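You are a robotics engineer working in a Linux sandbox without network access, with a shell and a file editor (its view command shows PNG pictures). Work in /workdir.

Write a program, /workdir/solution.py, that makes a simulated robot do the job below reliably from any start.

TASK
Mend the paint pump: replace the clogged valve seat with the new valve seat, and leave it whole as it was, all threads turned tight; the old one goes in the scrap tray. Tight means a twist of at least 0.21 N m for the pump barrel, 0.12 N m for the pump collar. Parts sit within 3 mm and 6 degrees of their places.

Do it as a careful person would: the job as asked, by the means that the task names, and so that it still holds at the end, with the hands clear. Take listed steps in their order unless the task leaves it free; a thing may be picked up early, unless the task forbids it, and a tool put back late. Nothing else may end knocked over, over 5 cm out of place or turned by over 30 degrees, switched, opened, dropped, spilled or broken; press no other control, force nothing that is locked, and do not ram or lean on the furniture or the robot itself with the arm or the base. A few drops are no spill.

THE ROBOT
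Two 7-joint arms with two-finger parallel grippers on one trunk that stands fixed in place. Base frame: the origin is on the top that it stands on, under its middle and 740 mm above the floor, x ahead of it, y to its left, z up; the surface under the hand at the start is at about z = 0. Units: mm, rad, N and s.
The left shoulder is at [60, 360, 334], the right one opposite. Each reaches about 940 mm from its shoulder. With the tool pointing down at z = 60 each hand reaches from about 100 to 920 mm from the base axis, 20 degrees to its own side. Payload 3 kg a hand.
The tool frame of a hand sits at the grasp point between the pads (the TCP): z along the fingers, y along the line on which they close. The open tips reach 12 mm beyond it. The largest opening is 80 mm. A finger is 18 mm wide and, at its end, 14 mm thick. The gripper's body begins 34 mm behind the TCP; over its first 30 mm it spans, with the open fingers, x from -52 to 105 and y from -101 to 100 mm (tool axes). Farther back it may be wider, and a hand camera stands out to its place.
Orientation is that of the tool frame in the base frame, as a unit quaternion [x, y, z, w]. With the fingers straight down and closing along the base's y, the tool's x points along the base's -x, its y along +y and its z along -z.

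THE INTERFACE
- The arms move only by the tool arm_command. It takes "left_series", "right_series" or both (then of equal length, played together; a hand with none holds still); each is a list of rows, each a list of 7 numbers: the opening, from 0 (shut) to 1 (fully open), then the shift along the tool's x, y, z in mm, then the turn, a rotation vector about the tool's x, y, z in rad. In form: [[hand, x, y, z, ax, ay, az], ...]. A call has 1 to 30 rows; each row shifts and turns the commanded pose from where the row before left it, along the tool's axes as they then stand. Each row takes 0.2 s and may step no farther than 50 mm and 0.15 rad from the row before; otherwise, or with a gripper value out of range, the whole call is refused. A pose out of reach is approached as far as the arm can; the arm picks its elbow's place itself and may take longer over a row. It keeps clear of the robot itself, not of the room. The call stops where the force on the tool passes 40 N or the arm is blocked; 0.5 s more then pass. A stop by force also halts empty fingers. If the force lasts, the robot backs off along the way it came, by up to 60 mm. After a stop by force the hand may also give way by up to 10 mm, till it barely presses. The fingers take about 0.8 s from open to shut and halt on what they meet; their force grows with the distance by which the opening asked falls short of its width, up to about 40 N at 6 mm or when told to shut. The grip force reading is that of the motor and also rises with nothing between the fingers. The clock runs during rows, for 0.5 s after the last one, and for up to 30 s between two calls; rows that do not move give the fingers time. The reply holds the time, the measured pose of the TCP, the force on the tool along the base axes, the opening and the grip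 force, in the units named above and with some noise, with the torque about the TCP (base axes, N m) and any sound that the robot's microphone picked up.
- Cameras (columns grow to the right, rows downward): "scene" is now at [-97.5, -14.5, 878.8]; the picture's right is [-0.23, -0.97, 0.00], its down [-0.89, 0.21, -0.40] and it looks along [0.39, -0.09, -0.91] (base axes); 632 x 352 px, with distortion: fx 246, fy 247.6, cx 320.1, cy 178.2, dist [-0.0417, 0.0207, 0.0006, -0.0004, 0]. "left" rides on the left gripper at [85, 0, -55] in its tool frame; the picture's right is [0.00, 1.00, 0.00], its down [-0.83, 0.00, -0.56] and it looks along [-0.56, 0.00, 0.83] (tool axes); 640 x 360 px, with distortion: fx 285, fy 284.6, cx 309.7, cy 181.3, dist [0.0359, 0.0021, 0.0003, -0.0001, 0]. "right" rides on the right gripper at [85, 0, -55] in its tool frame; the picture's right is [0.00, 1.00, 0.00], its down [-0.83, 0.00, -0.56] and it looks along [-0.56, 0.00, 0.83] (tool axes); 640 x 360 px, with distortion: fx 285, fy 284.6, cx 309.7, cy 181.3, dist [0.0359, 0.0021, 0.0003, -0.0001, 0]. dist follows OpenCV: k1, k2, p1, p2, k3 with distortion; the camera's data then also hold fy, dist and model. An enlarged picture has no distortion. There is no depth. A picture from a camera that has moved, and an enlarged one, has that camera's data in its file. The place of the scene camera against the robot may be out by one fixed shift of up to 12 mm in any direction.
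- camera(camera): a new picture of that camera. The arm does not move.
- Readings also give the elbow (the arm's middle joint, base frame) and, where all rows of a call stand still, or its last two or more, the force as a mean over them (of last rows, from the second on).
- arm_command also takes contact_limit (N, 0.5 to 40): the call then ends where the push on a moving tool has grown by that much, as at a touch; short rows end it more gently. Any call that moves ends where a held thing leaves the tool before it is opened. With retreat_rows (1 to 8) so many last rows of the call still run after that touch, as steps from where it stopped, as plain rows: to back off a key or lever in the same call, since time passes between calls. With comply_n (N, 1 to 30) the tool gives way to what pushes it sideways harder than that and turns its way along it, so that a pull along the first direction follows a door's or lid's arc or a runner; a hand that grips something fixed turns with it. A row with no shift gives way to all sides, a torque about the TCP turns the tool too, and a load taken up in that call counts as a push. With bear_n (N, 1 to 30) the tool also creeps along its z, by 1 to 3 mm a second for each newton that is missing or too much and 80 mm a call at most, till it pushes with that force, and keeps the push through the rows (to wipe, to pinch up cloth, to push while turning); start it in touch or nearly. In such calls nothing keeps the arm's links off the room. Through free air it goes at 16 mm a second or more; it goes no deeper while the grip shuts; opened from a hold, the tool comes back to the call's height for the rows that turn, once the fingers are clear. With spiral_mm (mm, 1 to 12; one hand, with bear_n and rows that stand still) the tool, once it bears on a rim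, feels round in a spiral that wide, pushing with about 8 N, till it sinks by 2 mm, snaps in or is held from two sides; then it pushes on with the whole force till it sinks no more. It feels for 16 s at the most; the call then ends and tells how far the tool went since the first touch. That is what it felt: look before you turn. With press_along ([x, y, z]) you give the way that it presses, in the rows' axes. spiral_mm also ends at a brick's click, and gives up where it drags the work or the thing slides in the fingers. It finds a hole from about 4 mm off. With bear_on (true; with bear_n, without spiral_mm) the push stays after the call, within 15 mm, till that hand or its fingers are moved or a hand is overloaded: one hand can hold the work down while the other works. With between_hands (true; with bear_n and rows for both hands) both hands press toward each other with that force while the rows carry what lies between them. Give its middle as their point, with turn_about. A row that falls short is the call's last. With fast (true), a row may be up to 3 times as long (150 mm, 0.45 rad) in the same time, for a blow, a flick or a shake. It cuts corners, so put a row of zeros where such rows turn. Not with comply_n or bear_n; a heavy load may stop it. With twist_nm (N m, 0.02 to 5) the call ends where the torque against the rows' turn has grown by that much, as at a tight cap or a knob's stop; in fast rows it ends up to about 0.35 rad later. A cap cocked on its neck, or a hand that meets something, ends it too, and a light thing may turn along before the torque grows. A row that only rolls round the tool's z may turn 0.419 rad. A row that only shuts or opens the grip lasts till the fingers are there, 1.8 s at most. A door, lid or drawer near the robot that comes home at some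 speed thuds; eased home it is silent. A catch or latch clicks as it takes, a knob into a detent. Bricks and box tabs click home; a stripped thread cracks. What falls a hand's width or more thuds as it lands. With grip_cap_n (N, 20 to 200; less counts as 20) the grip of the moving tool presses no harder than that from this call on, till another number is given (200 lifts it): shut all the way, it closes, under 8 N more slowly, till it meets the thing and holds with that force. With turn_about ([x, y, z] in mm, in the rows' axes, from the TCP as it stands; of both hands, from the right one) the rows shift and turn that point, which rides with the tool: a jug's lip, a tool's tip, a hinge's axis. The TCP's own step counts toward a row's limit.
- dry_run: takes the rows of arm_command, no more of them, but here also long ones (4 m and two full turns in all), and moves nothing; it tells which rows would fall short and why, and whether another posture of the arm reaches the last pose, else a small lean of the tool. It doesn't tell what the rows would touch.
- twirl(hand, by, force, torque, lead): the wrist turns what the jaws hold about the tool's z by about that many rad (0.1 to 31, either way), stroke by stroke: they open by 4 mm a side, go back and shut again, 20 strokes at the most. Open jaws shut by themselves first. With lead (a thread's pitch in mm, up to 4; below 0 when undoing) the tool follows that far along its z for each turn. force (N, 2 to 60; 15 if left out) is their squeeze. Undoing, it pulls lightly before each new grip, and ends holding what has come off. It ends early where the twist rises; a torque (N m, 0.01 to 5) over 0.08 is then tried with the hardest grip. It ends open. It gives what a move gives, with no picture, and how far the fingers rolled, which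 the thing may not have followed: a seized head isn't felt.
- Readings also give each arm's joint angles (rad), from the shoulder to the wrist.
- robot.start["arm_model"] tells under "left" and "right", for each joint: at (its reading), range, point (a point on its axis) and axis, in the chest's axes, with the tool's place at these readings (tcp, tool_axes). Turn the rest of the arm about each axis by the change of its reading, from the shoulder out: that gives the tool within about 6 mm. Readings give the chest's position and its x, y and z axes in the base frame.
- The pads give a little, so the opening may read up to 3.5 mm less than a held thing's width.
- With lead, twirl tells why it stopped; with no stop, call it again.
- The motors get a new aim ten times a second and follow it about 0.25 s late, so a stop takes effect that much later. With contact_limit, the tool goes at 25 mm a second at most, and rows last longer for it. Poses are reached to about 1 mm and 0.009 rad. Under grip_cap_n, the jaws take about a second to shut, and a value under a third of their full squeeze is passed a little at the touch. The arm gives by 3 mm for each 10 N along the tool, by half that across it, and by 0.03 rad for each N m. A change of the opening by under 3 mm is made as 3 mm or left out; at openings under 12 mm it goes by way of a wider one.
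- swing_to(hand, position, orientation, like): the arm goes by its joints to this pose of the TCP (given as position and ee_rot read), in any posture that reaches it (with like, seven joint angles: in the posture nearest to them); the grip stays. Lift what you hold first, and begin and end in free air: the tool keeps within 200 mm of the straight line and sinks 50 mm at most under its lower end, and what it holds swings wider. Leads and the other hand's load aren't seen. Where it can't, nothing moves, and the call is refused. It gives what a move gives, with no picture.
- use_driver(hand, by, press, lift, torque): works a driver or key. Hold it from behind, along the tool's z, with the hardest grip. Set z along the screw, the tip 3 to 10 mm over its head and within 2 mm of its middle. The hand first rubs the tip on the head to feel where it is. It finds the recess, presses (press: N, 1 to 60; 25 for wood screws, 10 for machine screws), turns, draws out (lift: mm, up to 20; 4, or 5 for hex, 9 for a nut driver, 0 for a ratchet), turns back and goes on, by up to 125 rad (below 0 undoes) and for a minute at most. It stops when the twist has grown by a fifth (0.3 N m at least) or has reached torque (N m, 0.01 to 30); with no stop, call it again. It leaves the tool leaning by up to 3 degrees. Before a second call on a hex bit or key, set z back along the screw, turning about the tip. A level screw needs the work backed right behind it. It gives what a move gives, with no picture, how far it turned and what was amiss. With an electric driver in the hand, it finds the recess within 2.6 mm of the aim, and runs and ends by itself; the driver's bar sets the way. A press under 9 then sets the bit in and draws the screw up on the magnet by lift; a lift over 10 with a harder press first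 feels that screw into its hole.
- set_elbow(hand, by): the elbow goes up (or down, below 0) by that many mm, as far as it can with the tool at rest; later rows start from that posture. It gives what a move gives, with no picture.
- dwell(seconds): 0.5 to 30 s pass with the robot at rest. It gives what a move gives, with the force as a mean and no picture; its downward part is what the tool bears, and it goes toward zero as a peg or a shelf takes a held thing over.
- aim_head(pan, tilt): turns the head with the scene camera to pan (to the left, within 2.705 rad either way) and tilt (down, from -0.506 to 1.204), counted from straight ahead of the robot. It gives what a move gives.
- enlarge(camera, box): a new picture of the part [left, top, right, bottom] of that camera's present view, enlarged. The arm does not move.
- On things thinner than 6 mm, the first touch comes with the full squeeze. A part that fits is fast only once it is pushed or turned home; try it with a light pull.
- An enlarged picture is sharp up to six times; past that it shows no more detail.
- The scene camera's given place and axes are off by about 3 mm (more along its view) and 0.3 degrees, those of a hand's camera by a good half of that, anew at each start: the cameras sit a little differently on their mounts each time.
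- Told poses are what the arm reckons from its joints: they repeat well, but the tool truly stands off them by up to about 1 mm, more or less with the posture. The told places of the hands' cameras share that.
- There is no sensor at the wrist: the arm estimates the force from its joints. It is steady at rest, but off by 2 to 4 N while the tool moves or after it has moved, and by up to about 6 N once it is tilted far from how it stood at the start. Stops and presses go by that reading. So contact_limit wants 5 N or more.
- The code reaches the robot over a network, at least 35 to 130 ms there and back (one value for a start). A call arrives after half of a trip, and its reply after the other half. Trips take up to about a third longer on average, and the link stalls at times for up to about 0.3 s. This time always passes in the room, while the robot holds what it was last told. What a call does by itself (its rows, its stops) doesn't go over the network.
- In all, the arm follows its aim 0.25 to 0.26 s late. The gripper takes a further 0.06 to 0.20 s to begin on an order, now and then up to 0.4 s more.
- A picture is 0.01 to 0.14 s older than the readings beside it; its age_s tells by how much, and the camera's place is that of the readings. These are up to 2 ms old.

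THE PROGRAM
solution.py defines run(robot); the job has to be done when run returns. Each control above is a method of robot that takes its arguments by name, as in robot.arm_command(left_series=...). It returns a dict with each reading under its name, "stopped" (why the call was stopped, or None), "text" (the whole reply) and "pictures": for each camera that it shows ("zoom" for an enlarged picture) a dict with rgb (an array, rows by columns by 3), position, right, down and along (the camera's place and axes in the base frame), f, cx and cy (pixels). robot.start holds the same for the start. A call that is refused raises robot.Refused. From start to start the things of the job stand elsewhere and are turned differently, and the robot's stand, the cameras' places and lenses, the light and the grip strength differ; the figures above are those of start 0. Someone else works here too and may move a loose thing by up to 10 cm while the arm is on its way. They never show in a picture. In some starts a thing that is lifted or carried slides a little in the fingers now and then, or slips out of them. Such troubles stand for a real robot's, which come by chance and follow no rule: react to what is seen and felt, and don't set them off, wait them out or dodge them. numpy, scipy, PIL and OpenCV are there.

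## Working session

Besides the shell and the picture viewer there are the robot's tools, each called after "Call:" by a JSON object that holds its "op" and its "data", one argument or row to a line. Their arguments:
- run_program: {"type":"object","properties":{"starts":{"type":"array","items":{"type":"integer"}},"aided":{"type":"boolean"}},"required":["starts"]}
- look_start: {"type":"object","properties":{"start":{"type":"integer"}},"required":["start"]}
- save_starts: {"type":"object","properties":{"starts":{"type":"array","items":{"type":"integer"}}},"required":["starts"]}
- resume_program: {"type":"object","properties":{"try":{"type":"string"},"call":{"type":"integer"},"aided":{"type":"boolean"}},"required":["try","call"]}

Start 0 reads:
time_s: 0.0
left_position: [453.9, 317.3, 416.4]
left_ee_rot: [-0.002, 1.0, -0.001, 0.0]
left_force: [0.0, 0.0, 0.0]
left_ft_torque: [0.0, 0.0, 0.0]
left_grip_width: 80.0
left_gripper_force: 0.1
left_joint angles: [0.103, -0.513, 0.003, 2.363, 0.003, 1.292, 0.108]
left_elbow: [-22.9, 368.0, 649.9]
right_position: [559.1, -140.7, 420.2]
right_ee_rot: [0.001, 1.0, 0.0, 0.0]
right_force: [0.0, 0.0, 0.0]
right_ft_torque: [0.0, 0.0, 0.0]
right_grip_width: 80.0
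right_gripper_force: 0.1
right_joint angles: [0.33, -0.054, 0.082, 1.904, 0.005, 1.292, 0.412]
right_elbow: [119.0, -332.9, 654.0]
chest position: [-0.0, -0.1, 334.0]
chest axes: [[1.0, 0.0, 0.0], [0.0, 1.0, 0.0], [0.0, 0.0, 1.0]]
head pan, tilt: [-0.229, 1.154]
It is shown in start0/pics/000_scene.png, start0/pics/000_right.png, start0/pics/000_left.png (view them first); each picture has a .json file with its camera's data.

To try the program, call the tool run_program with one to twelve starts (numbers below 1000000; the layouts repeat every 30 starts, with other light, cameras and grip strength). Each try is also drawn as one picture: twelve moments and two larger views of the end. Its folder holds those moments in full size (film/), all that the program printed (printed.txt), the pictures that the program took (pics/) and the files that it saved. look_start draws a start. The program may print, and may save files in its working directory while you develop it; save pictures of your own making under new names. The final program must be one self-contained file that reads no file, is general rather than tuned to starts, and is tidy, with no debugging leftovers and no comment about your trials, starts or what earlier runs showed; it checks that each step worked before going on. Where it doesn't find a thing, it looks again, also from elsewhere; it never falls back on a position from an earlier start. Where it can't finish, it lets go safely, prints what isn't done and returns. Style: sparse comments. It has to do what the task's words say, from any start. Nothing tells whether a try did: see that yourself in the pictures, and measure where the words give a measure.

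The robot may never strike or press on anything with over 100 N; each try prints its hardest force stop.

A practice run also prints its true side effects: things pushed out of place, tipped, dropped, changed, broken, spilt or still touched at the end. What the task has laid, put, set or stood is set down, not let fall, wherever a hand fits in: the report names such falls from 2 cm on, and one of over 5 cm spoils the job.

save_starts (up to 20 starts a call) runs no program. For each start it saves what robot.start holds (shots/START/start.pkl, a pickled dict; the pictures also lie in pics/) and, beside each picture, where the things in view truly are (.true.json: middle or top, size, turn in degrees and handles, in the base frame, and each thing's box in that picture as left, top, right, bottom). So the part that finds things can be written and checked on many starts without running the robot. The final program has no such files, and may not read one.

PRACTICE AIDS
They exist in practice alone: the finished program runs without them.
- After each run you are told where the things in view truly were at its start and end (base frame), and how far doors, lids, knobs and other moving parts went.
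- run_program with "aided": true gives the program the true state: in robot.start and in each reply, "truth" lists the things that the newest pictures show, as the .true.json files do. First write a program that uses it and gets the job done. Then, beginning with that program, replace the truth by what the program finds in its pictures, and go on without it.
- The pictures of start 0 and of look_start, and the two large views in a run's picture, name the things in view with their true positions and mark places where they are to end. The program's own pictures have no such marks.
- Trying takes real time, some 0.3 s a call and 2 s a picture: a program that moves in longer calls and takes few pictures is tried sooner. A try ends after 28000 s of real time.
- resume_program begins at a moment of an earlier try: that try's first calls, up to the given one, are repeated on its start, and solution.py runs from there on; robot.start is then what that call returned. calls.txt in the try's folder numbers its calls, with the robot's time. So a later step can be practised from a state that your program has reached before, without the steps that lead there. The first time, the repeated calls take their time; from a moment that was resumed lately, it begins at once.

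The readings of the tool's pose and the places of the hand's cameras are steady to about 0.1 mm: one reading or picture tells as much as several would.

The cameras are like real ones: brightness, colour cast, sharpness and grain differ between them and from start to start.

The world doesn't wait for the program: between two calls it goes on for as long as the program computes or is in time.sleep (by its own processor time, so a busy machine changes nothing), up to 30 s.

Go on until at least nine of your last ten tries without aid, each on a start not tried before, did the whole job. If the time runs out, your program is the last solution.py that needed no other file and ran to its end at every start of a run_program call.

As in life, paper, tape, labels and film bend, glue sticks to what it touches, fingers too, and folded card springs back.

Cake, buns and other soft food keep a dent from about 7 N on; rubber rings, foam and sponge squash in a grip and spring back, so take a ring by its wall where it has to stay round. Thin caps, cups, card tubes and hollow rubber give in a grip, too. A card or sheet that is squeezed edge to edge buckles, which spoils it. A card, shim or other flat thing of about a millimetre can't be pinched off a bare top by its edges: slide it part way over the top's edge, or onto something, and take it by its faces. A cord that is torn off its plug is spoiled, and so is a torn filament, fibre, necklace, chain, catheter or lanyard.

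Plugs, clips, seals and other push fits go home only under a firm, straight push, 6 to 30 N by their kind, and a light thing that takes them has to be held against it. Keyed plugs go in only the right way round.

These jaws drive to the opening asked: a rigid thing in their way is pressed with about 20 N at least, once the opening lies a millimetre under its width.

```bash
cd /workdir; ls -laR . | head -50; cat start0/pics/*.json; nproc; python3 -c "import cv2, numpy, scipy; print(cv2.__version__, numpy.__version__, scipy.__version__)"
```

```text
.:
total 16
drwxr-xr-x  4 agent agent 4096 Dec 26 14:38 .
drwxr-xr-x 22 root  root  4096 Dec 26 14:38 ..
drwxr-xr-x  2 agent agent 4096 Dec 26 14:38 pics
drwxr-xr-x  3 agent agent 4096 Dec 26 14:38 start0

./pics:
total 8
drwxr-xr-x 2 agent agent 4096 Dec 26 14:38 .
drwxr-xr-x 4 agent agent 4096 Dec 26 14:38 ..

./start0:
total 12
drwxr-xr-x 3 agent agent 4096 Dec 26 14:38 .
drwxr-xr-x 4 agent agent 4096 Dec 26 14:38 ..
drwxr-xr-x 2 agent agent 4096 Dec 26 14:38 pics

./start0/pics:
total 880
drwxr-xr-x 2 agent agent   4096 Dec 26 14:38 .
drwxr-xr-x 3 agent agent   4096 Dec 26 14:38 ..
-rw-r--r-- 1 agent agent    270 Jan  1  1970 000_left.json
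-rw-r--r-- 1 agent agent 307439 Jan  1  1970 000_left.png
-rw-r--r-- 1 agent agent    270 Jan  1  1970 000_right.json
-rw-r--r-- 1 agent agent 274078 Jan  1  1970 000_right.png
-rw-r--r-- 1 agent agent    274 Jan  1  1970 000_scene.json
-rw-r--r-- 1 agent agent 292162 Jan  1  1970 000_scene.png
{"position": [368.1, 318.1, 471.2], "right": [-0.0055, 1.0, -0.0013], "down": [0.8272, 0.0053, 0.5619], "along": [0.5619, 0.0021, -0.8272], "f": 285.0, "cx": 309.7, "cy": 181.3, "fy": 284.6, "dist": [0.0359, 0.0021, 0.0003, -0.0001, 0], "model": "radial", "age_s": 0.13}{"position": [474.2, -141.2, 474.2], "right": [-0.0016, 1.0, -0.0002], "down": [0.8279, 0.0014, 0.561], "along": [0.561, 0.0007, -0.8279], "f": 285.0, "cx": 309.7, "cy": 181.3, "fy": 284.6, "dist": [0.0359, 0.0021, 0.0003, -0.0001, 0], "model": "radial", "age_s": 0.106}{"position": [-97.5, -14.5, 878.8], "right": [-0.2271, -0.9739, 0.0], "down": [-0.8907, 0.2077, -0.4044], "along": [0.3939, -0.0919, -0.9146], "f": 246.0, "cx": 320.1, "cy": 178.2, "fy": 247.6, "dist": [-0.0417, 0.0207, 0.0006, -0.0004, 0], "model": "radial", "age_s": 0.14}2
4.12.0 2.3.5 1.16.1
```

View /workdir/start0/pics/000_scene.png

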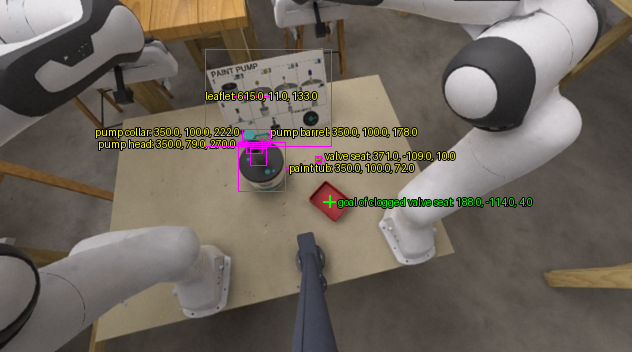

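View /workdir/start0/pics/000_right.png

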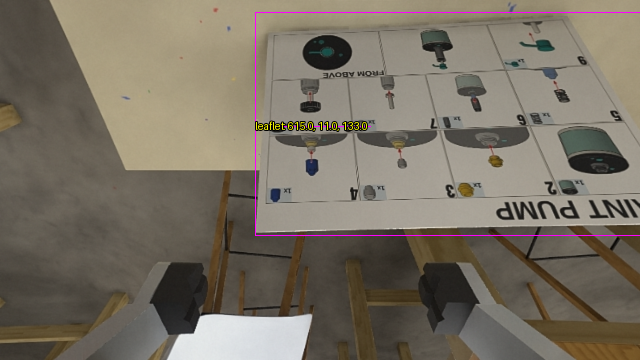

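View /workdir/start0/pics/000_left.png

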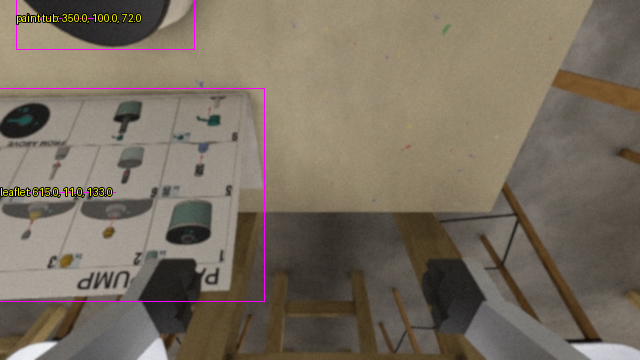

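Call:
{"op": "save_starts", "data": {
  "starts": [0,1,2,3,4,5,6,7,8,9,10,11,12,13,14,15,16,17,18,19]
}}

```text
shots/0: start.pkl, pics/000_scene.true.json, pics/000_right.true.json, pics/000_left.true.json
shots/1: start.pkl, pics/000_scene.true.json, pics/000_right.true.json, pics/000_left.true.json
shots/2: start.pkl, pics/000_scene.true.json, pics/000_right.true.json, pics/000_left.true.json
shots/3: start.pkl, pics/000_scene.true.json, pics/000_right.true.json, pics/000_left.true.json
shots/4: start.pkl, pics/000_scene.true.json, pics/000_right.true.json, pics/000_left.true.json
shots/5: start.pkl, pics/000_scene.true.json, pics/000_right.true.json, pics/000_left.true.json
shots/6: start.pkl, pics/000_scene.true.json, pics/000_right.true.json, pics/000_left.true.json
shots/7: start.pkl, pics/000_scene.true.json, pics/000_right.true.json, pics/000_left.true.json
shots/8: start.pkl, pics/000_scene.true.json, pics/000_right.true.json, pics/000_left.true.json
shots/9: start.pkl, pics/000_scene.true.json, pics/000_right.true.json, pics/000_left.true.json
shots/10: start.pkl, pics/000_scene.true.json, pics/000_right.true.json, pics/000_left.true.json
shots/11: start.pkl, pics/000_scene.true.json, pics/000_right.true.json, pics/000_left.true.json
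shots/12: start.pkl, pics/000_scene.true.json, pics/000_right.true.json, pics/000_left.true.json
shots/13: start.pkl, pics/000_scene.true.json, pics/000_right.true.json, pics/000_left.true.json
shots/14: start.pkl, pics/000_scene.true.json, pics/000_right.true.json, pics/000_left.true.json
shots/15: start.pkl, pics/000_scene.true.json, pics/000_right.true.json, pics/000_left.true.json
shots/16: start.pkl, pics/000_scene.true.json, pics/000_right.true.json, pics/000_left.true.json
shots/17: start.pkl, pics/000_scene.true.json, pics/000_right.true.json, pics/000_left.true.json
shots/18: start.pkl, pics/000_scene.true.json, pics/000_right.true.json, pics/000_left.true.json
shots/19: start.pkl, pics/000_scene.true.json, pics/000_right.true.json, pics/000_left.true.json
```

Call:
{"op": "look_start", "data": {
  "start": 1
}}

```text
time_s: 0.0
left_position: [499.4, 271.5, 473.1]
left_ee_rot: [0.001, 1.0, 0.0, 0.0]
left_force: [0.0, 0.0, 0.0]
left_ft_torque: [0.0, 0.0, 0.0]
left_grip_width: 79.9
left_gripper_force: 0.1
left_joint angles: [0.093, -0.356, 0.087, 2.082, 0.031, 1.414, 0.169]
left_elbow: [27.1, 356.0, 658.9]
right_position: [536.8, -205.7, 419.5]
right_ee_rot: [0.0, 1.0, 0.0, 0.0]
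right_force: [0.0, 0.0, 0.0]
right_ft_torque: [0.0, 0.0, 0.0]
right_grip_width: 79.9
right_gripper_force: 0.1
right_joint angles: [0.201, -0.188, 0.105, 2.054, 0.021, 1.274, 0.298]
right_elbow: [79.0, -347.1, 660.0]
chest position: [0.1, 0.1, 333.9]
chest axes: [[1.0, -0.0004, 0.0], [0.0004, 1.0, 0.0], [0.0, 0.0, 1.0]]
head pan, tilt: [0.014, 1.119]
pictures: runs/002_start1/pics/000_scene.png, runs/002_start1/pics/000_right.png, runs/002_start1/pics/000_left.png
```

```bash
cd /workdir; cat shots/0/pics/000_scene.true.json; echo; python3 -c "
import json,pickle
for s in range(20):
    t=json.load(open(f'shots/{s}/pics/000_scene.true.json'))
    print(s)
    for o in (t if isinstance(t,list) else t.get('things',t)):
        print('   ',o)
" | head -80; python3 -c "
import pickle
d=pickle.load(open('shots/0/start.pkl','rb'))
for k,v in d.items():
    if k!='pictures': print(k,v)
print({k:{kk:(vv if kk!='rgb' else vv.shape) for kk,vv in v.items()} for k,v in d['pictures'].items()})
"
```

```text
{"time_s": 0.0, "things": [{"name": "valve seat", "centre": [371.0, -109.0, 10.0], "size": [25.0, 25.0, 20.0], "yaw": 58.0, "tilt": 0, "foot_top_z": [0.0, 20.0], "box": [315, 156, 321, 162]}, {"name": "pump barrel", "centre": [350.0, 100.0, 178.0], "size": [39.0, 39.0, 92.0], "yaw": -90.0, "tilt": 0, "foot_top_z": [132.0, 224.0], "box": [250, 148, 266, 165]}, {"name": "pump collar", "centre": [350.0, 100.0, 222.0], "size": [44.0, 44.0, 16.0], "yaw": -90.0, "tilt": 0, "foot_top_z": [214.0, 230.0], "box": [246, 139, 262, 153]}, {"name": "pump head", "centre": [350.0, 79.0, 270.0], "size": [77.0, 36.0, 28.0], "yaw": -90.0, "tilt": 0, "foot_top_z": [256.0, 284.0], "box": [242, 129, 270, 144]}, {"name": "pump scrap", "top": [188.0, -114.0, 4.0], "size": [124.0, 94.0], "yaw": -144.0},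 {"name": "leaflet", "centre": [615.0, 11.0, 133.0], "size": [420.0, 193.0, 265.0], "yaw": -88.0, "tilt": 0, "foot_top_z": [0.0, 265.0], "box": [205, 49, 331, 146]}, {"name": "paint tub", "centre": [350.0, 100.0, 72.0], "size": [158.0, 158.0, 144.0], "yaw": -90.0, "tilt": 0, "foot_top_z": [0.0, 144.0], "box": [238, 142, 285, 191]}]}
0
    {'name': 'valve seat', 'centre': [371.0, -109.0, 10.0], 'size': [25.0, 25.0, 20.0], 'yaw': 58.0, 'tilt': 0, 'foot_top_z': [0.0, 20.0], 'box': [315, 156, 321, 162]}
    {'name': 'pump barrel', 'centre': [350.0, 100.0, 178.0], 'size': [39.0, 39.0, 92.0], 'yaw': -90.0, 'tilt': 0, 'foot_top_z': [132.0, 224.0], 'box': [250, 148, 266, 165]}
    {'name': 'pump collar', 'centre': [350.0, 100.0, 222.0], 'size': [44.0, 44.0, 16.0], 'yaw': -90.0, 'tilt': 0, 'foot_top_z': [214.0, 230.0], 'box': [246, 139, 262, 153]}
    {'name': 'pump head', 'centre': [350.0, 79.0, 270.0], 'size': [77.0, 36.0, 28.0], 'yaw': -90.0, 'tilt': 0, 'foot_top_z': [256.0, 284.0], 'box': [242, 129, 270, 144]}
    {'name': 'pump scrap', 'top': [188.0, -114.0, 4.0], 'size': [124.0, 94.0], 'yaw': -144.0}
    {'name': 'leaflet', 'centre': [615.0, 11.0, 133.0], 'size': [420.0, 193.0, 265.0], 'yaw': -88.0, 'tilt': 0, 'foot_top_z': [0.0, 265.0], 'box': [205, 49, 331, 146]}
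    {'name': 'paint tub', 'centre': [350.0, 100.0, 72.0], 'size': [158.0, 158.0, 144.0], 'yaw': -90.0, 'tilt': 0, 'foot_top_z': [0.0, 144.0], 'box': [238, 142, 285, 191]}
1
    {'name': 'valve seat', 'centre': [119.0, -14.0, 10.0], 'size': [25.0, 25.0, 20.0], 'yaw': -70.0, 'tilt': 0, 'foot_top_z': [0.0, 20.0], 'box': [321, 230, 328, 237]}
    {'name': 'pump barrel', 'centre': [300.0, 50.0, 178.0], 'size': [39.0, 39.0, 92.0], 'yaw': -90.0, 'tilt': 0, 'foot_top_z': [132.0, 224.0], 'box': [300, 162, 313, 177]}
    {'name': 'pump collar', 'centre': [300.0, 50.0, 222.0], 'size': [44.0, 44.0, 16.0], 'yaw': -90.0, 'tilt': 0, 'foot_top_z': [214.0, 230.0], 'box': [298, 152, 313, 165]}
    {'name': 'pump head', 'centre': [300.0, 29.0, 270.0], 'size': [77.0, 36.0, 28.0], 'yaw': -90.0, 'tilt': 0, 'foot_top_z': [256.0, 284.0], 'box': [298, 141, 324, 156]}
    {'name': 'pump scrap', 'top': [180.0, -144.0, 4.0], 'size': [124.0, 94.0], 'yaw': -80.0}
    {'name': 'leaflet', 'centre': [589.0, -190.0, 133.0], 'size': [420.0, 193.0, 265.0], 'yaw': -90.0, 'tilt': 0, 'foot_top_z': [0.0, 265.0], 'box': [317, 67, 436, 146]}
    {'name': 'easel back leg', 'centre': [903.0, 250.0, 553.0], 'handles': [[901.0, 232.0, 491.0]], 'moves': 'turns', 'axis': [1.0, -0.09, 0.0], 'pivot': [910.0, 326.0, 756.0], 'now': -0.0, 'shut_open': [0.0, 30.0], 'box': [273, -1, 280, 4]}
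    {'name': 'table easel', 'centre': [916.0, 398.0, 605.0], 'size': [310.0, 187.0, 520.0], 'yaw': 175.0, 'tilt': 0, 'foot_top_z': [345.0, 865.0]}
2
    {'name': 'pump barrel', 'centre': [250.0, 100.0, 178.0], 'size': [39.0, 39.0, 92.0], 'yaw': -90.0, 'tilt': 0, 'foot_top_z': [132.0, 224.0], 'box': [268, 191, 284, 207]}
    {'name': 'pump collar', 'centre': [250.0, 100.0, 222.0], 'size': [44.0, 44.0, 16.0], 'yaw': -90.0, 'tilt': 0, 'foot_top_z': [214.0, 230.0], 'box': [265, 182, 281, 197]}
    {'name': 'pump head', 'centre': [250.0, 79.0, 270.0], 'size': [77.0, 36.0, 28.0], 'yaw': -90.0, 'tilt': 0, 'foot_top_z': [256.0, 284.0], 'box': [263, 173, 292, 189]}
    {'name': 'pump scrap', 'top': [291.0, -91.0, 4.0], 'size': [124.0, 94.0], 'yaw': -110.0}
    {'name': 'leaflet', 'centre': [531.0, 25.0, 133.0], 'size': [420.0, 193.0, 265.0], 'yaw': -94.0, 'tilt': 0, 'foot_top_z': [0.0, 265.0], 'box': [230, 91, 352, 172]}
    {'name': 'table easel', 'centre': [866.0, 448.0, 605.0], 'size': [310.0, 187.0, 520.0], 'yaw': 175.0, 'tilt': 0, 'foot_top_z': [345.0, 865.0], 'box': [127, 0, 164, 17]}
    {'name': 'easel back leg', 'centre': [853.0, 301.0, 553.0], 'handles': [[851.0, 282.0, 491.0]], 'moves': 'turns', 'axis': [1.0, -0.09, 0.0], 'pivot': [859.0, 376.0, 756.0], 'now': -0.0, 'shut_open': [0.0, 30.0], 'box': [203, -1, 230, 33]}
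    {'name': 'scrap tray', 'centre': [291.0, -91.0, 14.0], 'size': [130.0, 100.0, 28.0], 'yaw': -110.0, 'tilt': 0, 'foot_top_z': [0.0, 28.0], 'box': [314, 182, 352, 215]}
3
    {'name': 'valve seat', 'centre': [416.0, 18.0, 10.0], 'size': [25.0, 25.0, 20.0], 'yaw': 115.0, 'tilt': 0, 'foot_top_z': [0.0, 20.0], 'box': [349, 150, 356, 157]}
    {'name': 'pump plunger', 'centre': [350.0, 150.0, 236.0], 'size': [25.0, 25.0, 64.0], 'yaw': -90.0, 'tilt': 0, 'foot_top_z': [204.0, 268.0]}
    {'name': 'pump barrel', 'centre': [350.0, 150.0, 178.0], 'size': [39.0, 39.0, 92.0], 'yaw': -90.0, 'tilt': 0, 'foot_top_z': [132.0, 224.0], 'box': [303, 132, 317, 149]}
    {'name': 'pump collar', 'centre': [350.0, 150.0, 222.0], 'size': [44.0, 44.0, 16.0], 'yaw': -90.0, 'tilt': 0, 'foot_top_z': [214.0, 230.0], 'box': [302, 120, 318, 135]}
    {'name': 'pump head', 'centre': [350.0, 129.0, 270.0], 'size': [77.0, 36.0, 28.0], 'yaw': -90.0, 'tilt': 0, 'foot_top_z': [256.0, 284.0], 'box': [302, 108, 331, 124]}
    {'name': 'pump scrap', 'top': [161.0, 1.0, 4.0], 'size': [124.0, 94.0], 'yaw': 46.0}
    {'name': 'leaflet', 'centre': [604.0, 67.0, 133.0], 'size': [420.0, 193.0, 265.0], 'yaw': -93.0, 'tilt': 0, 'foot_top_z': [0.0, 265.0], 'box': [289, 30, 428, 144]}
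    {'name': 'paint tub', 'centre': [350.0, 150.0, 72.0], 'size': [158.0, 158.0, 144.0], 'yaw': -90.0, 'tilt': 0, 'foot_top_z': [0.0, 144.0], 'box': [286, 125, 337, 182]}
4
    {'name': 'valve seat', 'centre': [331.0, 19.0, 10.0], 'size': [25.0, 25.0, 20.0], 'yaw': -172.0, 'tilt': 0, 'foot_top_z': [0.0, 20.0], 'box': [298, 202, 304, 208]}
    {'name': 'pump barrel', 'centre': [300.0, 150.0, 178.0], 'size': [39.0, 39.0, 92.0], 'yaw': -90.0, 'tilt': 0, 'foot_top_z': [132.0, 224.0], 'box': [253, 191, 268, 207]}
    {'name': 'pump collar', 'centre': [300.0, 150.0, 222.0], 'size': [44.0, 44.0, 16.0], 'yaw': -90.0, 'tilt': 0, 'foot_top_z': [214.0, 230.0], 'box': [249, 182, 264, 196]}
    {'name': 'pump head', 'centre': [300.0, 129.0, 270.0], 'size': [77.0, 36.0, 28.0], 'yaw': -90.0, 'tilt': 0, 'foot_top_z': [256.0, 284.0], 'box': [246, 174, 273, 188]}
    {'name': 'pump scrap', 'top': [245.0, -118.0, 4.0], 'size': [124.0, 94.0], 'yaw': -129.0}
    {'name': 'leaflet', 'centre': [499.0, -31.0, 133.0], 'size': [420.0, 193.0, 265.0], 'yaw': -89.0, 'tilt': 0, 'foot_top_z': [0.0, 265.0], 'box': [248, 113, 363, 192]}
    {'name': 'paint tub', 'centre': [300.0, 150.0, 72.0], 'size': [158.0, 158.0, 144.0], 'yaw': -90.0, 'tilt': 0, 'foot_top_z': [0.0, 144.0], 'box': [241, 184, 286, 234]}
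    {'name': 'easel back leg', 'centre': [903.0, 351.0, 553.0], 'handles': [[901.0, 332.0, 491.0]], 'moves': 'turns', 'axis': [1.0, -0.09, 0.0], 'pivot': [909.0, 426.0, 756.0], 'now': -0.0, 'shut_open': [0.0, 30.0], 'box': [186, 0, 226, 51]}
    {'name': 'table easel', 'centre': [916.0, 498.0, 605.0], 'size': [310.0, 187.0, 520.0], 'yaw': 175.0, 'tilt': 0, 'foot_top_z': [345.0, 865.0], 'box': [126, 0, 168, 36]}
5
    {'name': 'valve seat', 'centre': [466.0, -21.0, 10.0], 'size': [25.0, 25.0, 20.0], 'yaw': 120.0, 'tilt': 0, 'foot_top_z': [0.0, 20.0], 'box': [300, 144, 305, 149]}
    {'name': 'pump barrel', 'centre': [350.0, 100.0, 178.0], 'size': [39.0, 39.0, 92.0], 'yaw': -90.0, 'tilt': 0, 'foot_top_z': [132.0, 224.0], 'box': [265, 149, 278, 164]}
    {'name': 'pump collar', 'centre': [350.0, 100.0, 222.0], 'size': [44.0, 44.0, 16.0], 'yaw': -90.0, 'tilt': 0, 'foot_top_z': [214.0, 230.0], 'box': [262, 141, 275, 153]}
    {'name': 'pump head', 'centre': [350.0, 79.0, 270.0], 'size': [77.0, 36.0, 28.0], 'yaw': -90.0, 'tilt': 0, 'foot_top_z': [256.0, 284.0], 'box': [259, 133, 283, 146]}
    {'name': 'pump scrap', 'top': [176.0, -73.0, 4.0], 'size': [124.0, 94.0], 'yaw': -69.0}
    {'name': 'leaflet', 'centre': [630.0, -155.0, 133.0], 'size': [420.0, 193.0, 265.0], 'yaw': -97.0, 'tilt': 0, 'foot_top_z': [0.0, 265.0], 'box': [273, 63, 375, 134]}
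    {'name': 'easel back leg', 'centre': [953.0, 300.0, 553.0], 'handles': [[952.0, 282.0, 491.0]], 'moves': 'turns', 'axis': [1.0, -0.09, 0.0], 'pivot': [960.0, 376.0, 756.0], 'now': -0.0, 'shut_open': [0.0, 30.0], 'box': [209, 0, 226, 18]}
    {'name': 'paint tub', 'centre': [350.0, 100.0, 72.0], 'size': [158.0, 158.0, 144.0], 'yaw': -90.0, 'tilt': 0, 'foot_top_z': [0.0, 144.0], 'box': [254, 144, 295, 188]}
    {'name': 'table easel', 'centre': [966.0, 448.0, 605.0], 'size': [310.0, 187.0, 520.0], 'yaw': 175.0, 'tilt': 0, 'foot_top_z': [345.0, 865.0], 'box': [152, 0, 165, 6]}
6
    {'name': 'valve seat', 'centre': [169.0, 157.0, 10.0], 'size': [25.0, 25.0, 20.0], 'yaw': 17.0, 'tilt': 0, 'foot_top_z': [0.0, 20.0], 'box': [267, 238, 273, 244]}
    {'name': 'pump barrel', 'centre': [300.0, 150.0, 178.0], 'size': [39.0, 39.0, 92.0], 'yaw': -90.0, 'tilt': 0, 'foot_top_z': [132.0, 224.0], 'box': [258, 185, 272, 200]}
    {'name': 'pump collar', 'centre': [300.0, 150.0, 222.0], 'size': [44.0, 44.0, 16.0], 'yaw': -90.0, 'tilt': 0, 'foot_top_z': [214.0, 230.0], 'box': [254, 176, 268, 190]}
    {'name': 'pump head', 'centre': [300.0, 129.0, 270.0], 'size': [77.0, 36.0, 28.0], 'yaw': -90.0, 'tilt': 0, 'foot_top_z': [256.0, 284.0], 'box': [251, 167, 277, 182]}
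    {'name': 'pump scrap', 'top': [174.0, -61.0, 4.0], 'size': [124.0, 94.0], 'yaw': -166.0}
    {'name': 'leaflet', 'centre': [562.0, -113.0, 133.0], 'size': [420.0, 193.0, 265.0], 'yaw': -99.0, 'tilt': 0, 'foot_top_z': [0.0, 265.0], 'box': [280, 97, 390, 172]}
7
    {'name': 'valve seat', 'centre': [446.0, -45.0, 10.0], 'size': [25.0, 25.0, 20.0], 'yaw': -130.0, 'tilt': 0, 'foot_top_z': [0.0, 20.0], 'box': [325, 173, 332, 180]}
    {'name': 'pump barrel', 'centre': [350.0, 150.0, 178.0], 'size': [39.0, 39.0, 92.0], 'yaw': -90.0, 'tilt': 0, 'foot_top_z': [132.0, 224.0], 'box': [260, 172, 277, 190]}
    {'name': 'pump collar', 'centre': [350.0, 150.0, 222.0], 'size': [44.0, 44.0, 16.0], 'yaw': -90.0, 'tilt': 0, 'foot_top_z': [214.0, 230.0], 'box': [258, 162, 273, 177]}
    {'name': 'pump head', 'centre': [350.0, 129.0, 270.0], 'size': [77.0, 36.0, 28.0], 'yaw': -90.0, 'tilt': 0, 'foot_top_z': [256.0, 284.0], 'box': [255, 153, 284, 167]}
    {'name': 'pump scrap', 'top': [358.0, -174.0, 4.0], 'size': [124.0, 94.0], 'yaw': -116.0}
    {'name': 'leaflet', 'centre': [639.0, -36.0, 133.0], 'size': [420.0, 193.0, 265.0], 'yaw': -89.0, 'tilt': 0, 'foot_top_z': [0.0, 265.0], 'box': [263, 75, 385, 158]}
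8
    {'name': 'valve seat', 'centre': [272.0, -28.0, 10.0], 'size': [25.0, 25.0, 20.0], 'yaw': 150.0, 'tilt': 0, 'foot_top_z': [0.0, 20.0], 'box': [303, 196, 309, 201]}
    {'name': 'pump barrel', 'centre': [350.0, 100.0, 178.0], 'size': [39.0, 39.0, 92.0], 'yaw': -90.0, 'tilt': 0, 'foot_top_z': [132.0, 224.0], 'box': [259, 165, 272, 180]}
    {'name': 'pump collar', 'centre': [350.0, 100.0, 222.0], 'size': [44.0, 44.0, 16.0], 'yaw': -90.0, 'tilt': 0, 'foot_top_z': [214.0, 230.0], 'box': [255, 158, 269, 170]}
    {'name': 'pump head', 'centre': [350.0, 79.0, 270.0], 'size': [77.0, 36.0, 28.0], 'yaw': -90.0, 'tilt': 0, 'foot_top_z': [256.0, 284.0], 'box': [253, 149, 277, 162]}
    {'name': 'pump scrap', 'top': [330.0, -179.0, 4.0], 'size': [124.0, 94.0], 'yaw': 143.0}
    {'name': 'leaflet', 'centre': [612.0, -47.0, 133.0], 'size': [420.0, 193.0, 265.0], 'yaw': -81.0, 'tilt': 0, 'foot_top_z': [0.0, 265.0], 'box': [234, 73, 342, 160]}
    {'name': 'easel back leg', 'centre': [953.0, 301.0, 553.0], 'handles': [[951.0, 282.0, 491.0]], 'moves': 'turns', 'axis': [1.0, -0.09, 0.0], 'pivot': [959.0, 376.0, 756.0], 'now': -0.0, 'shut_open': [0.0, 30.0], 'box': [178, 0, 214, 39]}
    {'name': 'table easel', 'centre': [966.0, 448.0, 605.0], 'size': [310.0, 187.0, 520.0], 'yaw': 175.0, 'tilt': 0, 'foot_top_z': [345.0, 865.0], 'box': [127, -1, 152, 31]}
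9
    {'name': 'valve seat', 'centre': [243.0, -29.0, 10.0], 'size': [25.0, 25.0, 20.0], 'yaw': -175.0, 'tilt': 0, 'foot_top_z': [0.0, 20.0], 'box': [309, 205, 315, 210]}
stopped None
text time_s: 0.0
left_position: [453.9, 317.3, 416.4]
left_ee_rot: [-0.002, 1.0, -0.001, 0.0]
left_force: [0.0, 0.0, 0.0]
left_ft_torque: [0.0, 0.0, 0.0]
left_grip_width: 80.0
left_gripper_force: 0.1
left_joint angles: [0.103, -0.513, 0.003, 2.363, 0.003, 1.292, 0.108]
left_elbow: [-22.9, 368.0, 649.9]
right_position: [559.1, -140.7, 420.2]
right_ee_rot: [0.001, 1.0, 0.0, 0.0]
right_force: [0.0, 0.0, 0.0]
right_ft_torque: [0.0, 0.0, 0.0]
right_grip_width: 80.0
right_gripper_force: 0.1
right_joint angles: [0.33, -0.054, 0.082, 1.904, 0.005, 1.292, 0.412]
right_elbow: [119.0, -332.9, 654.0]
chest position: [-0.0, -0.1, 334.0]
chest axes: [[1.0, 0.0, 0.0], [0.0, 1.0, 0.0], [0.0, 0.0, 1.0]]
head pan, tilt: [-0.229, 1.154]
time_s 0.0
left_position [453.9, 317.3, 416.4]
left_ee_rot [-0.002, 1.0, -0.001, 0.0]
left_force [0.0, 0.0, 0.0]
left_ft_torque [0.0, 0.0, 0.0]
left_grip_width 80.0
left_gripper_force 0.1
left_joint angles [0.103, -0.513, 0.003, 2.363, 0.003, 1.292, 0.108]
left_elbow [-22.9, 368.0, 649.9]
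right_position [559.1, -140.7, 420.2]
right_ee_rot [0.001, 1.0, 0.0, 0.0]
right_force [0.0, 0.0, 0.0]
right_ft_torque [0.0, 0.0, 0.0]
right_grip_width 80.0
right_gripper_force 0.1
right_joint angles [0.33, -0.054, 0.082, 1.904, 0.005, 1.292, 0.412]
right_elbow [119.0, -332.9, 654.0]
chest position [-0.0, -0.1, 334.0]
chest axes [[1.0, 0.0, 0.0], [0.0, 1.0, 0.0], [0.0, 0.0, 1.0]]
head pan, tilt [-0.229, 1.154]
arm_model {'left': {'at': [0.10315, -0.514, 0.00349, 2.36405, 0.00279, 1.29119, 0.10856], 'range': [[-2.86234, 2.86234], [-1.72788, 1.72788], [-2.86234, 2.86234], [0.10472, 3.03687], [-2.86234, 2.86234], [-0.57596, 3.12414], [-3.64774, 2.07694]], 'point': [[60.0, 360.0, 0.0], [60.0, 360.0, 0.0], [-94.5, 376.0, 275.2], [-23.1, 368.3, 315.8], [366.6, 326.9, 289.2], [366.6, 326.9, 289.2], [454.1, 317.5, 182.2]], 'axis': [[0.0, 0.0, -1.0], [0.1029, 0.9947, 0.0], [0.489, -0.0506, -0.8708], [0.1059, 0.9944, 0.0017], [-0.9559, 0.1013, 0.2757], [0.1051, 0.9945, -0.0011], [-0.0002, 0.0011, 1.0]], 'slides': [False, False, False, False, False, False, False], 'tcp': [454.1, 317.4, 82.2], 'tool_axes': [[-1.0, -0.0033, -0.0002], [-0.0033, 1.0, -0.0011], [0.0002, -0.0011, -1.0]]}, 'right': {'at': [0.32952, -0.05393, 0.08221, 1.90468, 0.00489, 1.29137, 0.4112], 'range': [[-2.86234, 2.86234], [-1.72788, 1.72788], [-2.86234, 2.86234], [0.10472, 3.03687], [-2.86234, 2.86234], [-0.57596, 3.12414], [-3.64774, 2.07694]], 'point': [[60.0, -360.0, 0.0], [60.0, -360.0, 0.0], [43.9, -365.5, 315.6], [119.4, -332.5, 320.0], [478.5, -175.9, 293.1], [478.5, -175.9, 293.1], [559.1, -140.8, 186.0]], 'axis': [[0.0, 0.0, 1.0], [-0.3237, 0.9462, 0.0], [-0.051, -0.0174, 0.9985], [-0.4001, 0.9165, -0.0044], [0.8812, 0.3834, -0.2765], [-0.3989, 0.917, 0.0002], [-0.0008, -0.0001, -1.0]], 'slides': [False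, False, False, False, False, False, False], 'tcp': [559.1, -140.8, 86.0], 'tool_axes': [[-1.0, 0.0009, 0.0008], [0.0009, 1.0, -0.0001], [-0.0008, -0.0001, -1.0]]}}
{'scene': {'position': array([-97.5, -14.5, 878.8]), 'right': array([-0.2271, -0.9739,  0.    ]), 'down': array([-0.8907,  0.2077, -0.4044]), 'along': array([ 0.3939, -0.0919, -0.9146]), 'f': 246.0, 'cx': 320.1, 'cy': 178.2, 'fy': 247.6, 'dist': array([-0.0417,  0.0207,  0.0006, -0.0004,  0.    ]), 'model': 'radial', 'age_s': 0.14, 'rgb': (352, 632, 3)}, 'right': {'position': array([ 474.2, -141.2,  474.2]), 'right': array([-1.6e-03,  1.0e+00, -2.0e-04]), 'down': array([0.8279, 0.0014, 0.561 ]), 'along': array([ 5.610e-01,  7.000e-04, -8.279e-01]), 'f': 285.0, 'cx': 309.7, 'cy': 181.3, 'fy': 284.6, 'dist': array([ 0.0359,  0.0021,  0.0003, -0.0001,  0.    ]), 'model': 'radial', 'age_s': 0.106, 'rgb': (360, 640, 3)}, 'left': {'position': array([368.1, 318.1, 471.2]), 'right': array([-0.0055,  1.    , -0.0013]), 'down': array([0.8272, 0.0053, 0.5619]), 'along': array([ 0.5619,  0.0021, -0.8272]), 'f': 285.0, 'cx': 309.7, 'cy': 181.3, 'fy': 284.6, 'dist': array([ 0.0359,  0.0021,  0.0003, -0.0001,  0.    ]), 'model': 'radial', 'age_s': 0.13, 'rgb': (360, 640, 3)}}Exception ignored on flushing sys.stdout:
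BrokenPipeError: [Errno 32] Broken pipe
```

View /workdir/runs/002_start1/pics/000_scene.png

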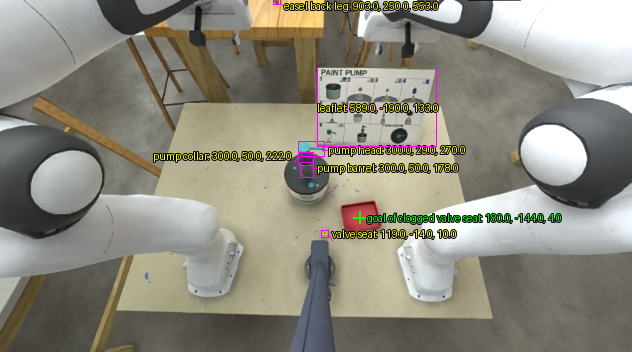

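```bash
cd /workdir; cat > solution.py <<'EOF'
import numpy as np
def run(robot):
    r=robot.enlarge(camera='right', box=[250,10,460,130]); print(r['text']); print({k:(v if k!='rgb' else v.shape) for k,v in r['pictures']['zoom'].items()})
    robot.enlarge(camera='right', box=[250,110,460,230])
    robot.enlarge(camera='right', box=[430,10,640,130])
    robot.enlarge(camera='right', box=[430,110,640,230])
    robot.enlarge(camera='scene', box=[200,45,340,150])
    robot.enlarge(camera='scene', box=[220,120,320,200])
    robot.enlarge(camera='scene', box=[280,140,380,230])
EOF
python3 -c "
import json
for s in range(20):
    t=json.load(open(f'shots/{s}/pics/000_scene.true.json'))['things']
    d={o['name']:o for o in t}
    f=lambda n,k='centre': (d[n].get(k),d[n].get('yaw')) if n in d else None
    print(s,'seat',f('valve seat'),'barrel',f('pump barrel'),'head',f('pump head'),'scrap',f('pump scrap','top'),'leaf',f('leaflet'))
"
```

```text
0 seat ([371.0, -109.0, 10.0], 58.0) barrel ([350.0, 100.0, 178.0], -90.0) head ([350.0, 79.0, 270.0], -90.0) scrap ([188.0, -114.0, 4.0], -144.0) leaf ([615.0, 11.0, 133.0], -88.0)
1 seat ([119.0, -14.0, 10.0], -70.0) barrel ([300.0, 50.0, 178.0], -90.0) head ([300.0, 29.0, 270.0], -90.0) scrap ([180.0, -144.0, 4.0], -80.0) leaf ([589.0, -190.0, 133.0], -90.0)
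2 seat None barrel ([250.0, 100.0, 178.0], -90.0) head ([250.0, 79.0, 270.0], -90.0) scrap ([291.0, -91.0, 4.0], -110.0) leaf ([531.0, 25.0, 133.0], -94.0)
3 seat ([416.0, 18.0, 10.0], 115.0) barrel ([350.0, 150.0, 178.0], -90.0) head ([350.0, 129.0, 270.0], -90.0) scrap ([161.0, 1.0, 4.0], 46.0) leaf ([604.0, 67.0, 133.0], -93.0)
4 seat ([331.0, 19.0, 10.0], -172.0) barrel ([300.0, 150.0, 178.0], -90.0) head ([300.0, 129.0, 270.0], -90.0) scrap ([245.0, -118.0, 4.0], -129.0) leaf ([499.0, -31.0, 133.0], -89.0)
5 seat ([466.0, -21.0, 10.0], 120.0) barrel ([350.0, 100.0, 178.0], -90.0) head ([350.0, 79.0, 270.0], -90.0) scrap ([176.0, -73.0, 4.0], -69.0) leaf ([630.0, -155.0, 133.0], -97.0)
6 seat ([169.0, 157.0, 10.0], 17.0) barrel ([300.0, 150.0, 178.0], -90.0) head ([300.0, 129.0, 270.0], -90.0) scrap ([174.0, -61.0, 4.0], -166.0) leaf ([562.0, -113.0, 133.0], -99.0)
7 seat ([446.0, -45.0, 10.0], -130.0) barrel ([350.0, 150.0, 178.0], -90.0) head ([350.0, 129.0, 270.0], -90.0) scrap ([358.0, -174.0, 4.0], -116.0) leaf ([639.0, -36.0, 133.0], -89.0)
8 seat ([272.0, -28.0, 10.0], 150.0) barrel ([350.0, 100.0, 178.0], -90.0) head ([350.0, 79.0, 270.0], -90.0) scrap ([330.0, -179.0, 4.0], 143.0) leaf ([612.0, -47.0, 133.0], -81.0)
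9 seat ([243.0, -29.0, 10.0], -175.0) barrel ([350.0, 100.0, 178.0], -90.0) head ([350.0, 79.0, 270.0], -90.0) scrap ([289.0, -176.0, 4.0], -111.0) leaf ([582.0, -235.0, 133.0], -84.0)
10 seat ([116.0, -48.0, 10.0], -39.0) barrel ([200.0, 100.0, 178.0], -90.0) head ([200.0, 79.0, 270.0], -90.0) scrap ([186.0, -194.0, 4.0], -106.0) leaf ([451.0, -212.0, 133.0], -94.0)
11 seat ([302.0, -81.0, 10.0], 17.0) barrel ([300.0, 100.0, 178.0], -90.0) head ([300.0, 79.0, 270.0], -90.0) scrap ([104.0, -114.0, 4.0], -179.0) leaf ([572.0, -69.0, 133.0], -85.0)
12 seat ([180.0, -14.0, 10.0], -137.0) barrel ([300.0, 150.0, 178.0], -90.0) head ([300.0, 129.0, 270.0], -90.0) scrap ([175.0, -167.0, 4.0], -91.0) leaf ([532.0, -7.0, 133.0], -90.0)
13 seat ([213.0, 39.0, 10.0], 139.0) barrel ([350.0, 150.0, 178.0], -90.0) head ([350.0, 129.0, 270.0], -90.0) scrap ([148.0, -90.0, 4.0], -5.0) leaf ([602.0, -3.0, 133.0], -79.0)
14 seat ([169.0, 149.0, 10.0], 70.0) barrel ([300.0, 150.0, 178.0], -90.0) head ([300.0, 129.0, 270.0], -90.0) scrap ([136.0, -111.0, 4.0], -38.0) leaf ([509.0, -181.0, 133.0], -74.0)
15 seat ([245.0, -48.0, 10.0], -139.0) barrel ([350.0, 100.0, 178.0], -90.0) head ([350.0, 79.0, 270.0], -90.0) scrap ([358.0, -179.0, 4.0], -83.0) leaf ([616.0, -71.0, 133.0], -98.0)
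16 seat ([134.0, -16.0, 10.0], -70.0) barrel ([250.0, 100.0, 178.0], -90.0) head ([250.0, 79.0, 270.0], -90.0) scrap ([216.0, -154.0, 4.0], 57.0) leaf ([461.0, -194.0, 133.0], -94.0)
17 seat ([344.0, -12.0, 10.0], -113.0) barrel ([300.0, 150.0, 178.0], -90.0) head ([300.0, 129.0, 270.0], -90.0) scrap ([328.0, -185.0, 4.0], -64.0) leaf ([555.0, 61.0, 133.0], -100.0)
18 seat ([318.0, 24.0, 10.0], -119.0) barrel ([300.0, 150.0, 178.0], -90.0) head ([300.0, 129.0, 270.0], -90.0) scrap ([165.0, -95.0, 4.0], -118.0) leaf ([557.0, -15.0, 133.0], -100.0)
19 seat ([202.0, -108.0, 10.0], 68.0) barrel ([350.0, 150.0, 178.0], -90.0) head ([350.0, 129.0, 270.0], -90.0) scrap ([336.0, -103.0, 4.0], -111.0) leaf ([590.0, -70.0, 133.0], -85.0)
```

Call:
{"op": "run_program", "data": {
  "starts": [0],
  "aided": true
}}

```text
start 0: the program ran to its end; ended at 1 s after 7 calls; force stops 0; side effects: none; picture: runs/003_start0/film.png
truly, at the start (base frame, mm): valve seat middle [371.0, -109.0, 10.0], turned 58.0 degrees; pump barrel middle [350.0, 100.0, 178.0], turned -90.0 degrees; pump collar middle [350.0, 100.0, 222.0], turned -90.0 degrees; pump head middle [350.0, 79.0, 270.0], turned -90.0 degrees; pump scrap top [188.0, -114.0, 4.0], turned -144.0 degrees; leaflet middle [615.0, 11.0, 133.0], turned -88.0 degrees; paint tub middle [350.0, 100.0, 72.0], turned -90.0 degrees
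truly, at the end (base frame, mm): valve seat middle [371.0, -109.0, 10.0], turned 58.0 degrees; pump plunger middle [350.0, 100.0, 236.0], turned -90.0 degrees; pump barrel middle [350.0, 100.0, 178.0], turned -90.0 degrees; pump collar middle [350.0, 100.0, 222.0], turned -90.0 degrees; pump head middle [350.0, 79.0, 270.0], turned -90.0 degrees; pump scrap top [188.0, -114.0, 4.0], turned -144.0 degrees; leaflet middle [615.0, 11.0, 133.0], turned -88.0 degrees; paint tub middle [350.0, 100.0, 72.0], turned -90.0 degrees
3.03 times; it has an f, cx and cy of its own
{'position': array([ 474.2, -141.2,  474.2]), 'right': array([-1.2e-03,  1.0e+00, -4.0e-04]), 'down': array([0.8279, 0.0012, 0.561 ]), 'along': array([ 5.610e-01,  3.000e-04, -8.279e-01]), 'f': 862.5, 'cx': 184.9, 'cy': 512.3, 'age_s': 0.11, 'rgb': (358, 640, 3)}
```

```bash
cd /workdir; ls -R runs/003_start0; python3 -c "
from PIL import Image
import glob
fs=sorted(glob.glob('runs/003_start0/pics/*zoom*.png'))
print(fs)
ims=[Image.open(f) for f in fs]
W=Image.new('RGB',(1280,740))
W.paste(ims[0],(0,0));W.paste(ims[1],(0,370));W.paste(ims[2],(640,0));W.paste(ims[3],(640,370))
W=W.rotate(180); W.save('pics/leaf.png')
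W=Image.new('RGB',(1400,740))
x=0
for i in ims[4:]:
    print(i.size); W.paste(i,(x,0)); x+=i.size[0]
W.save('pics/sc.png')
"
```

```text
runs/003_start0:
calls.txt
film
film.png
pics
printed.txt
solution.py

runs/003_start0/film:
00_0s.png
01_0s.png
02_0s.png
03_0s.png
04_0s.png
05_0s.png
06_1s.png
07_1s.png
08_1s.png
09_1s.png
10_1s.png
11_1s.png

runs/003_start0/pics:
000_left.json
000_left.png
000_right.json
000_right.png
000_scene.json
000_scene.png
001_zoom.json
001_zoom.png
002_zoom.json
002_zoom.png
003_zoom.json
003_zoom.png
004_zoom.json
004_zoom.png
005_zoom.json
005_zoom.png
006_zoom.json
006_zoom.png
007_zoom.json
007_zoom.png
['runs/003_start0/pics/001_zoom.png', 'runs/003_start0/pics/002_zoom.png', 'runs/003_start0/pics/003_zoom.png', 'runs/003_start0/pics/004_zoom.png', 'runs/003_start0/pics/005_zoom.png', 'runs/003_start0/pics/006_zoom.png', 'runs/003_start0/pics/007_zoom.png']
(632, 351)
(632, 351)
(632, 351)
```

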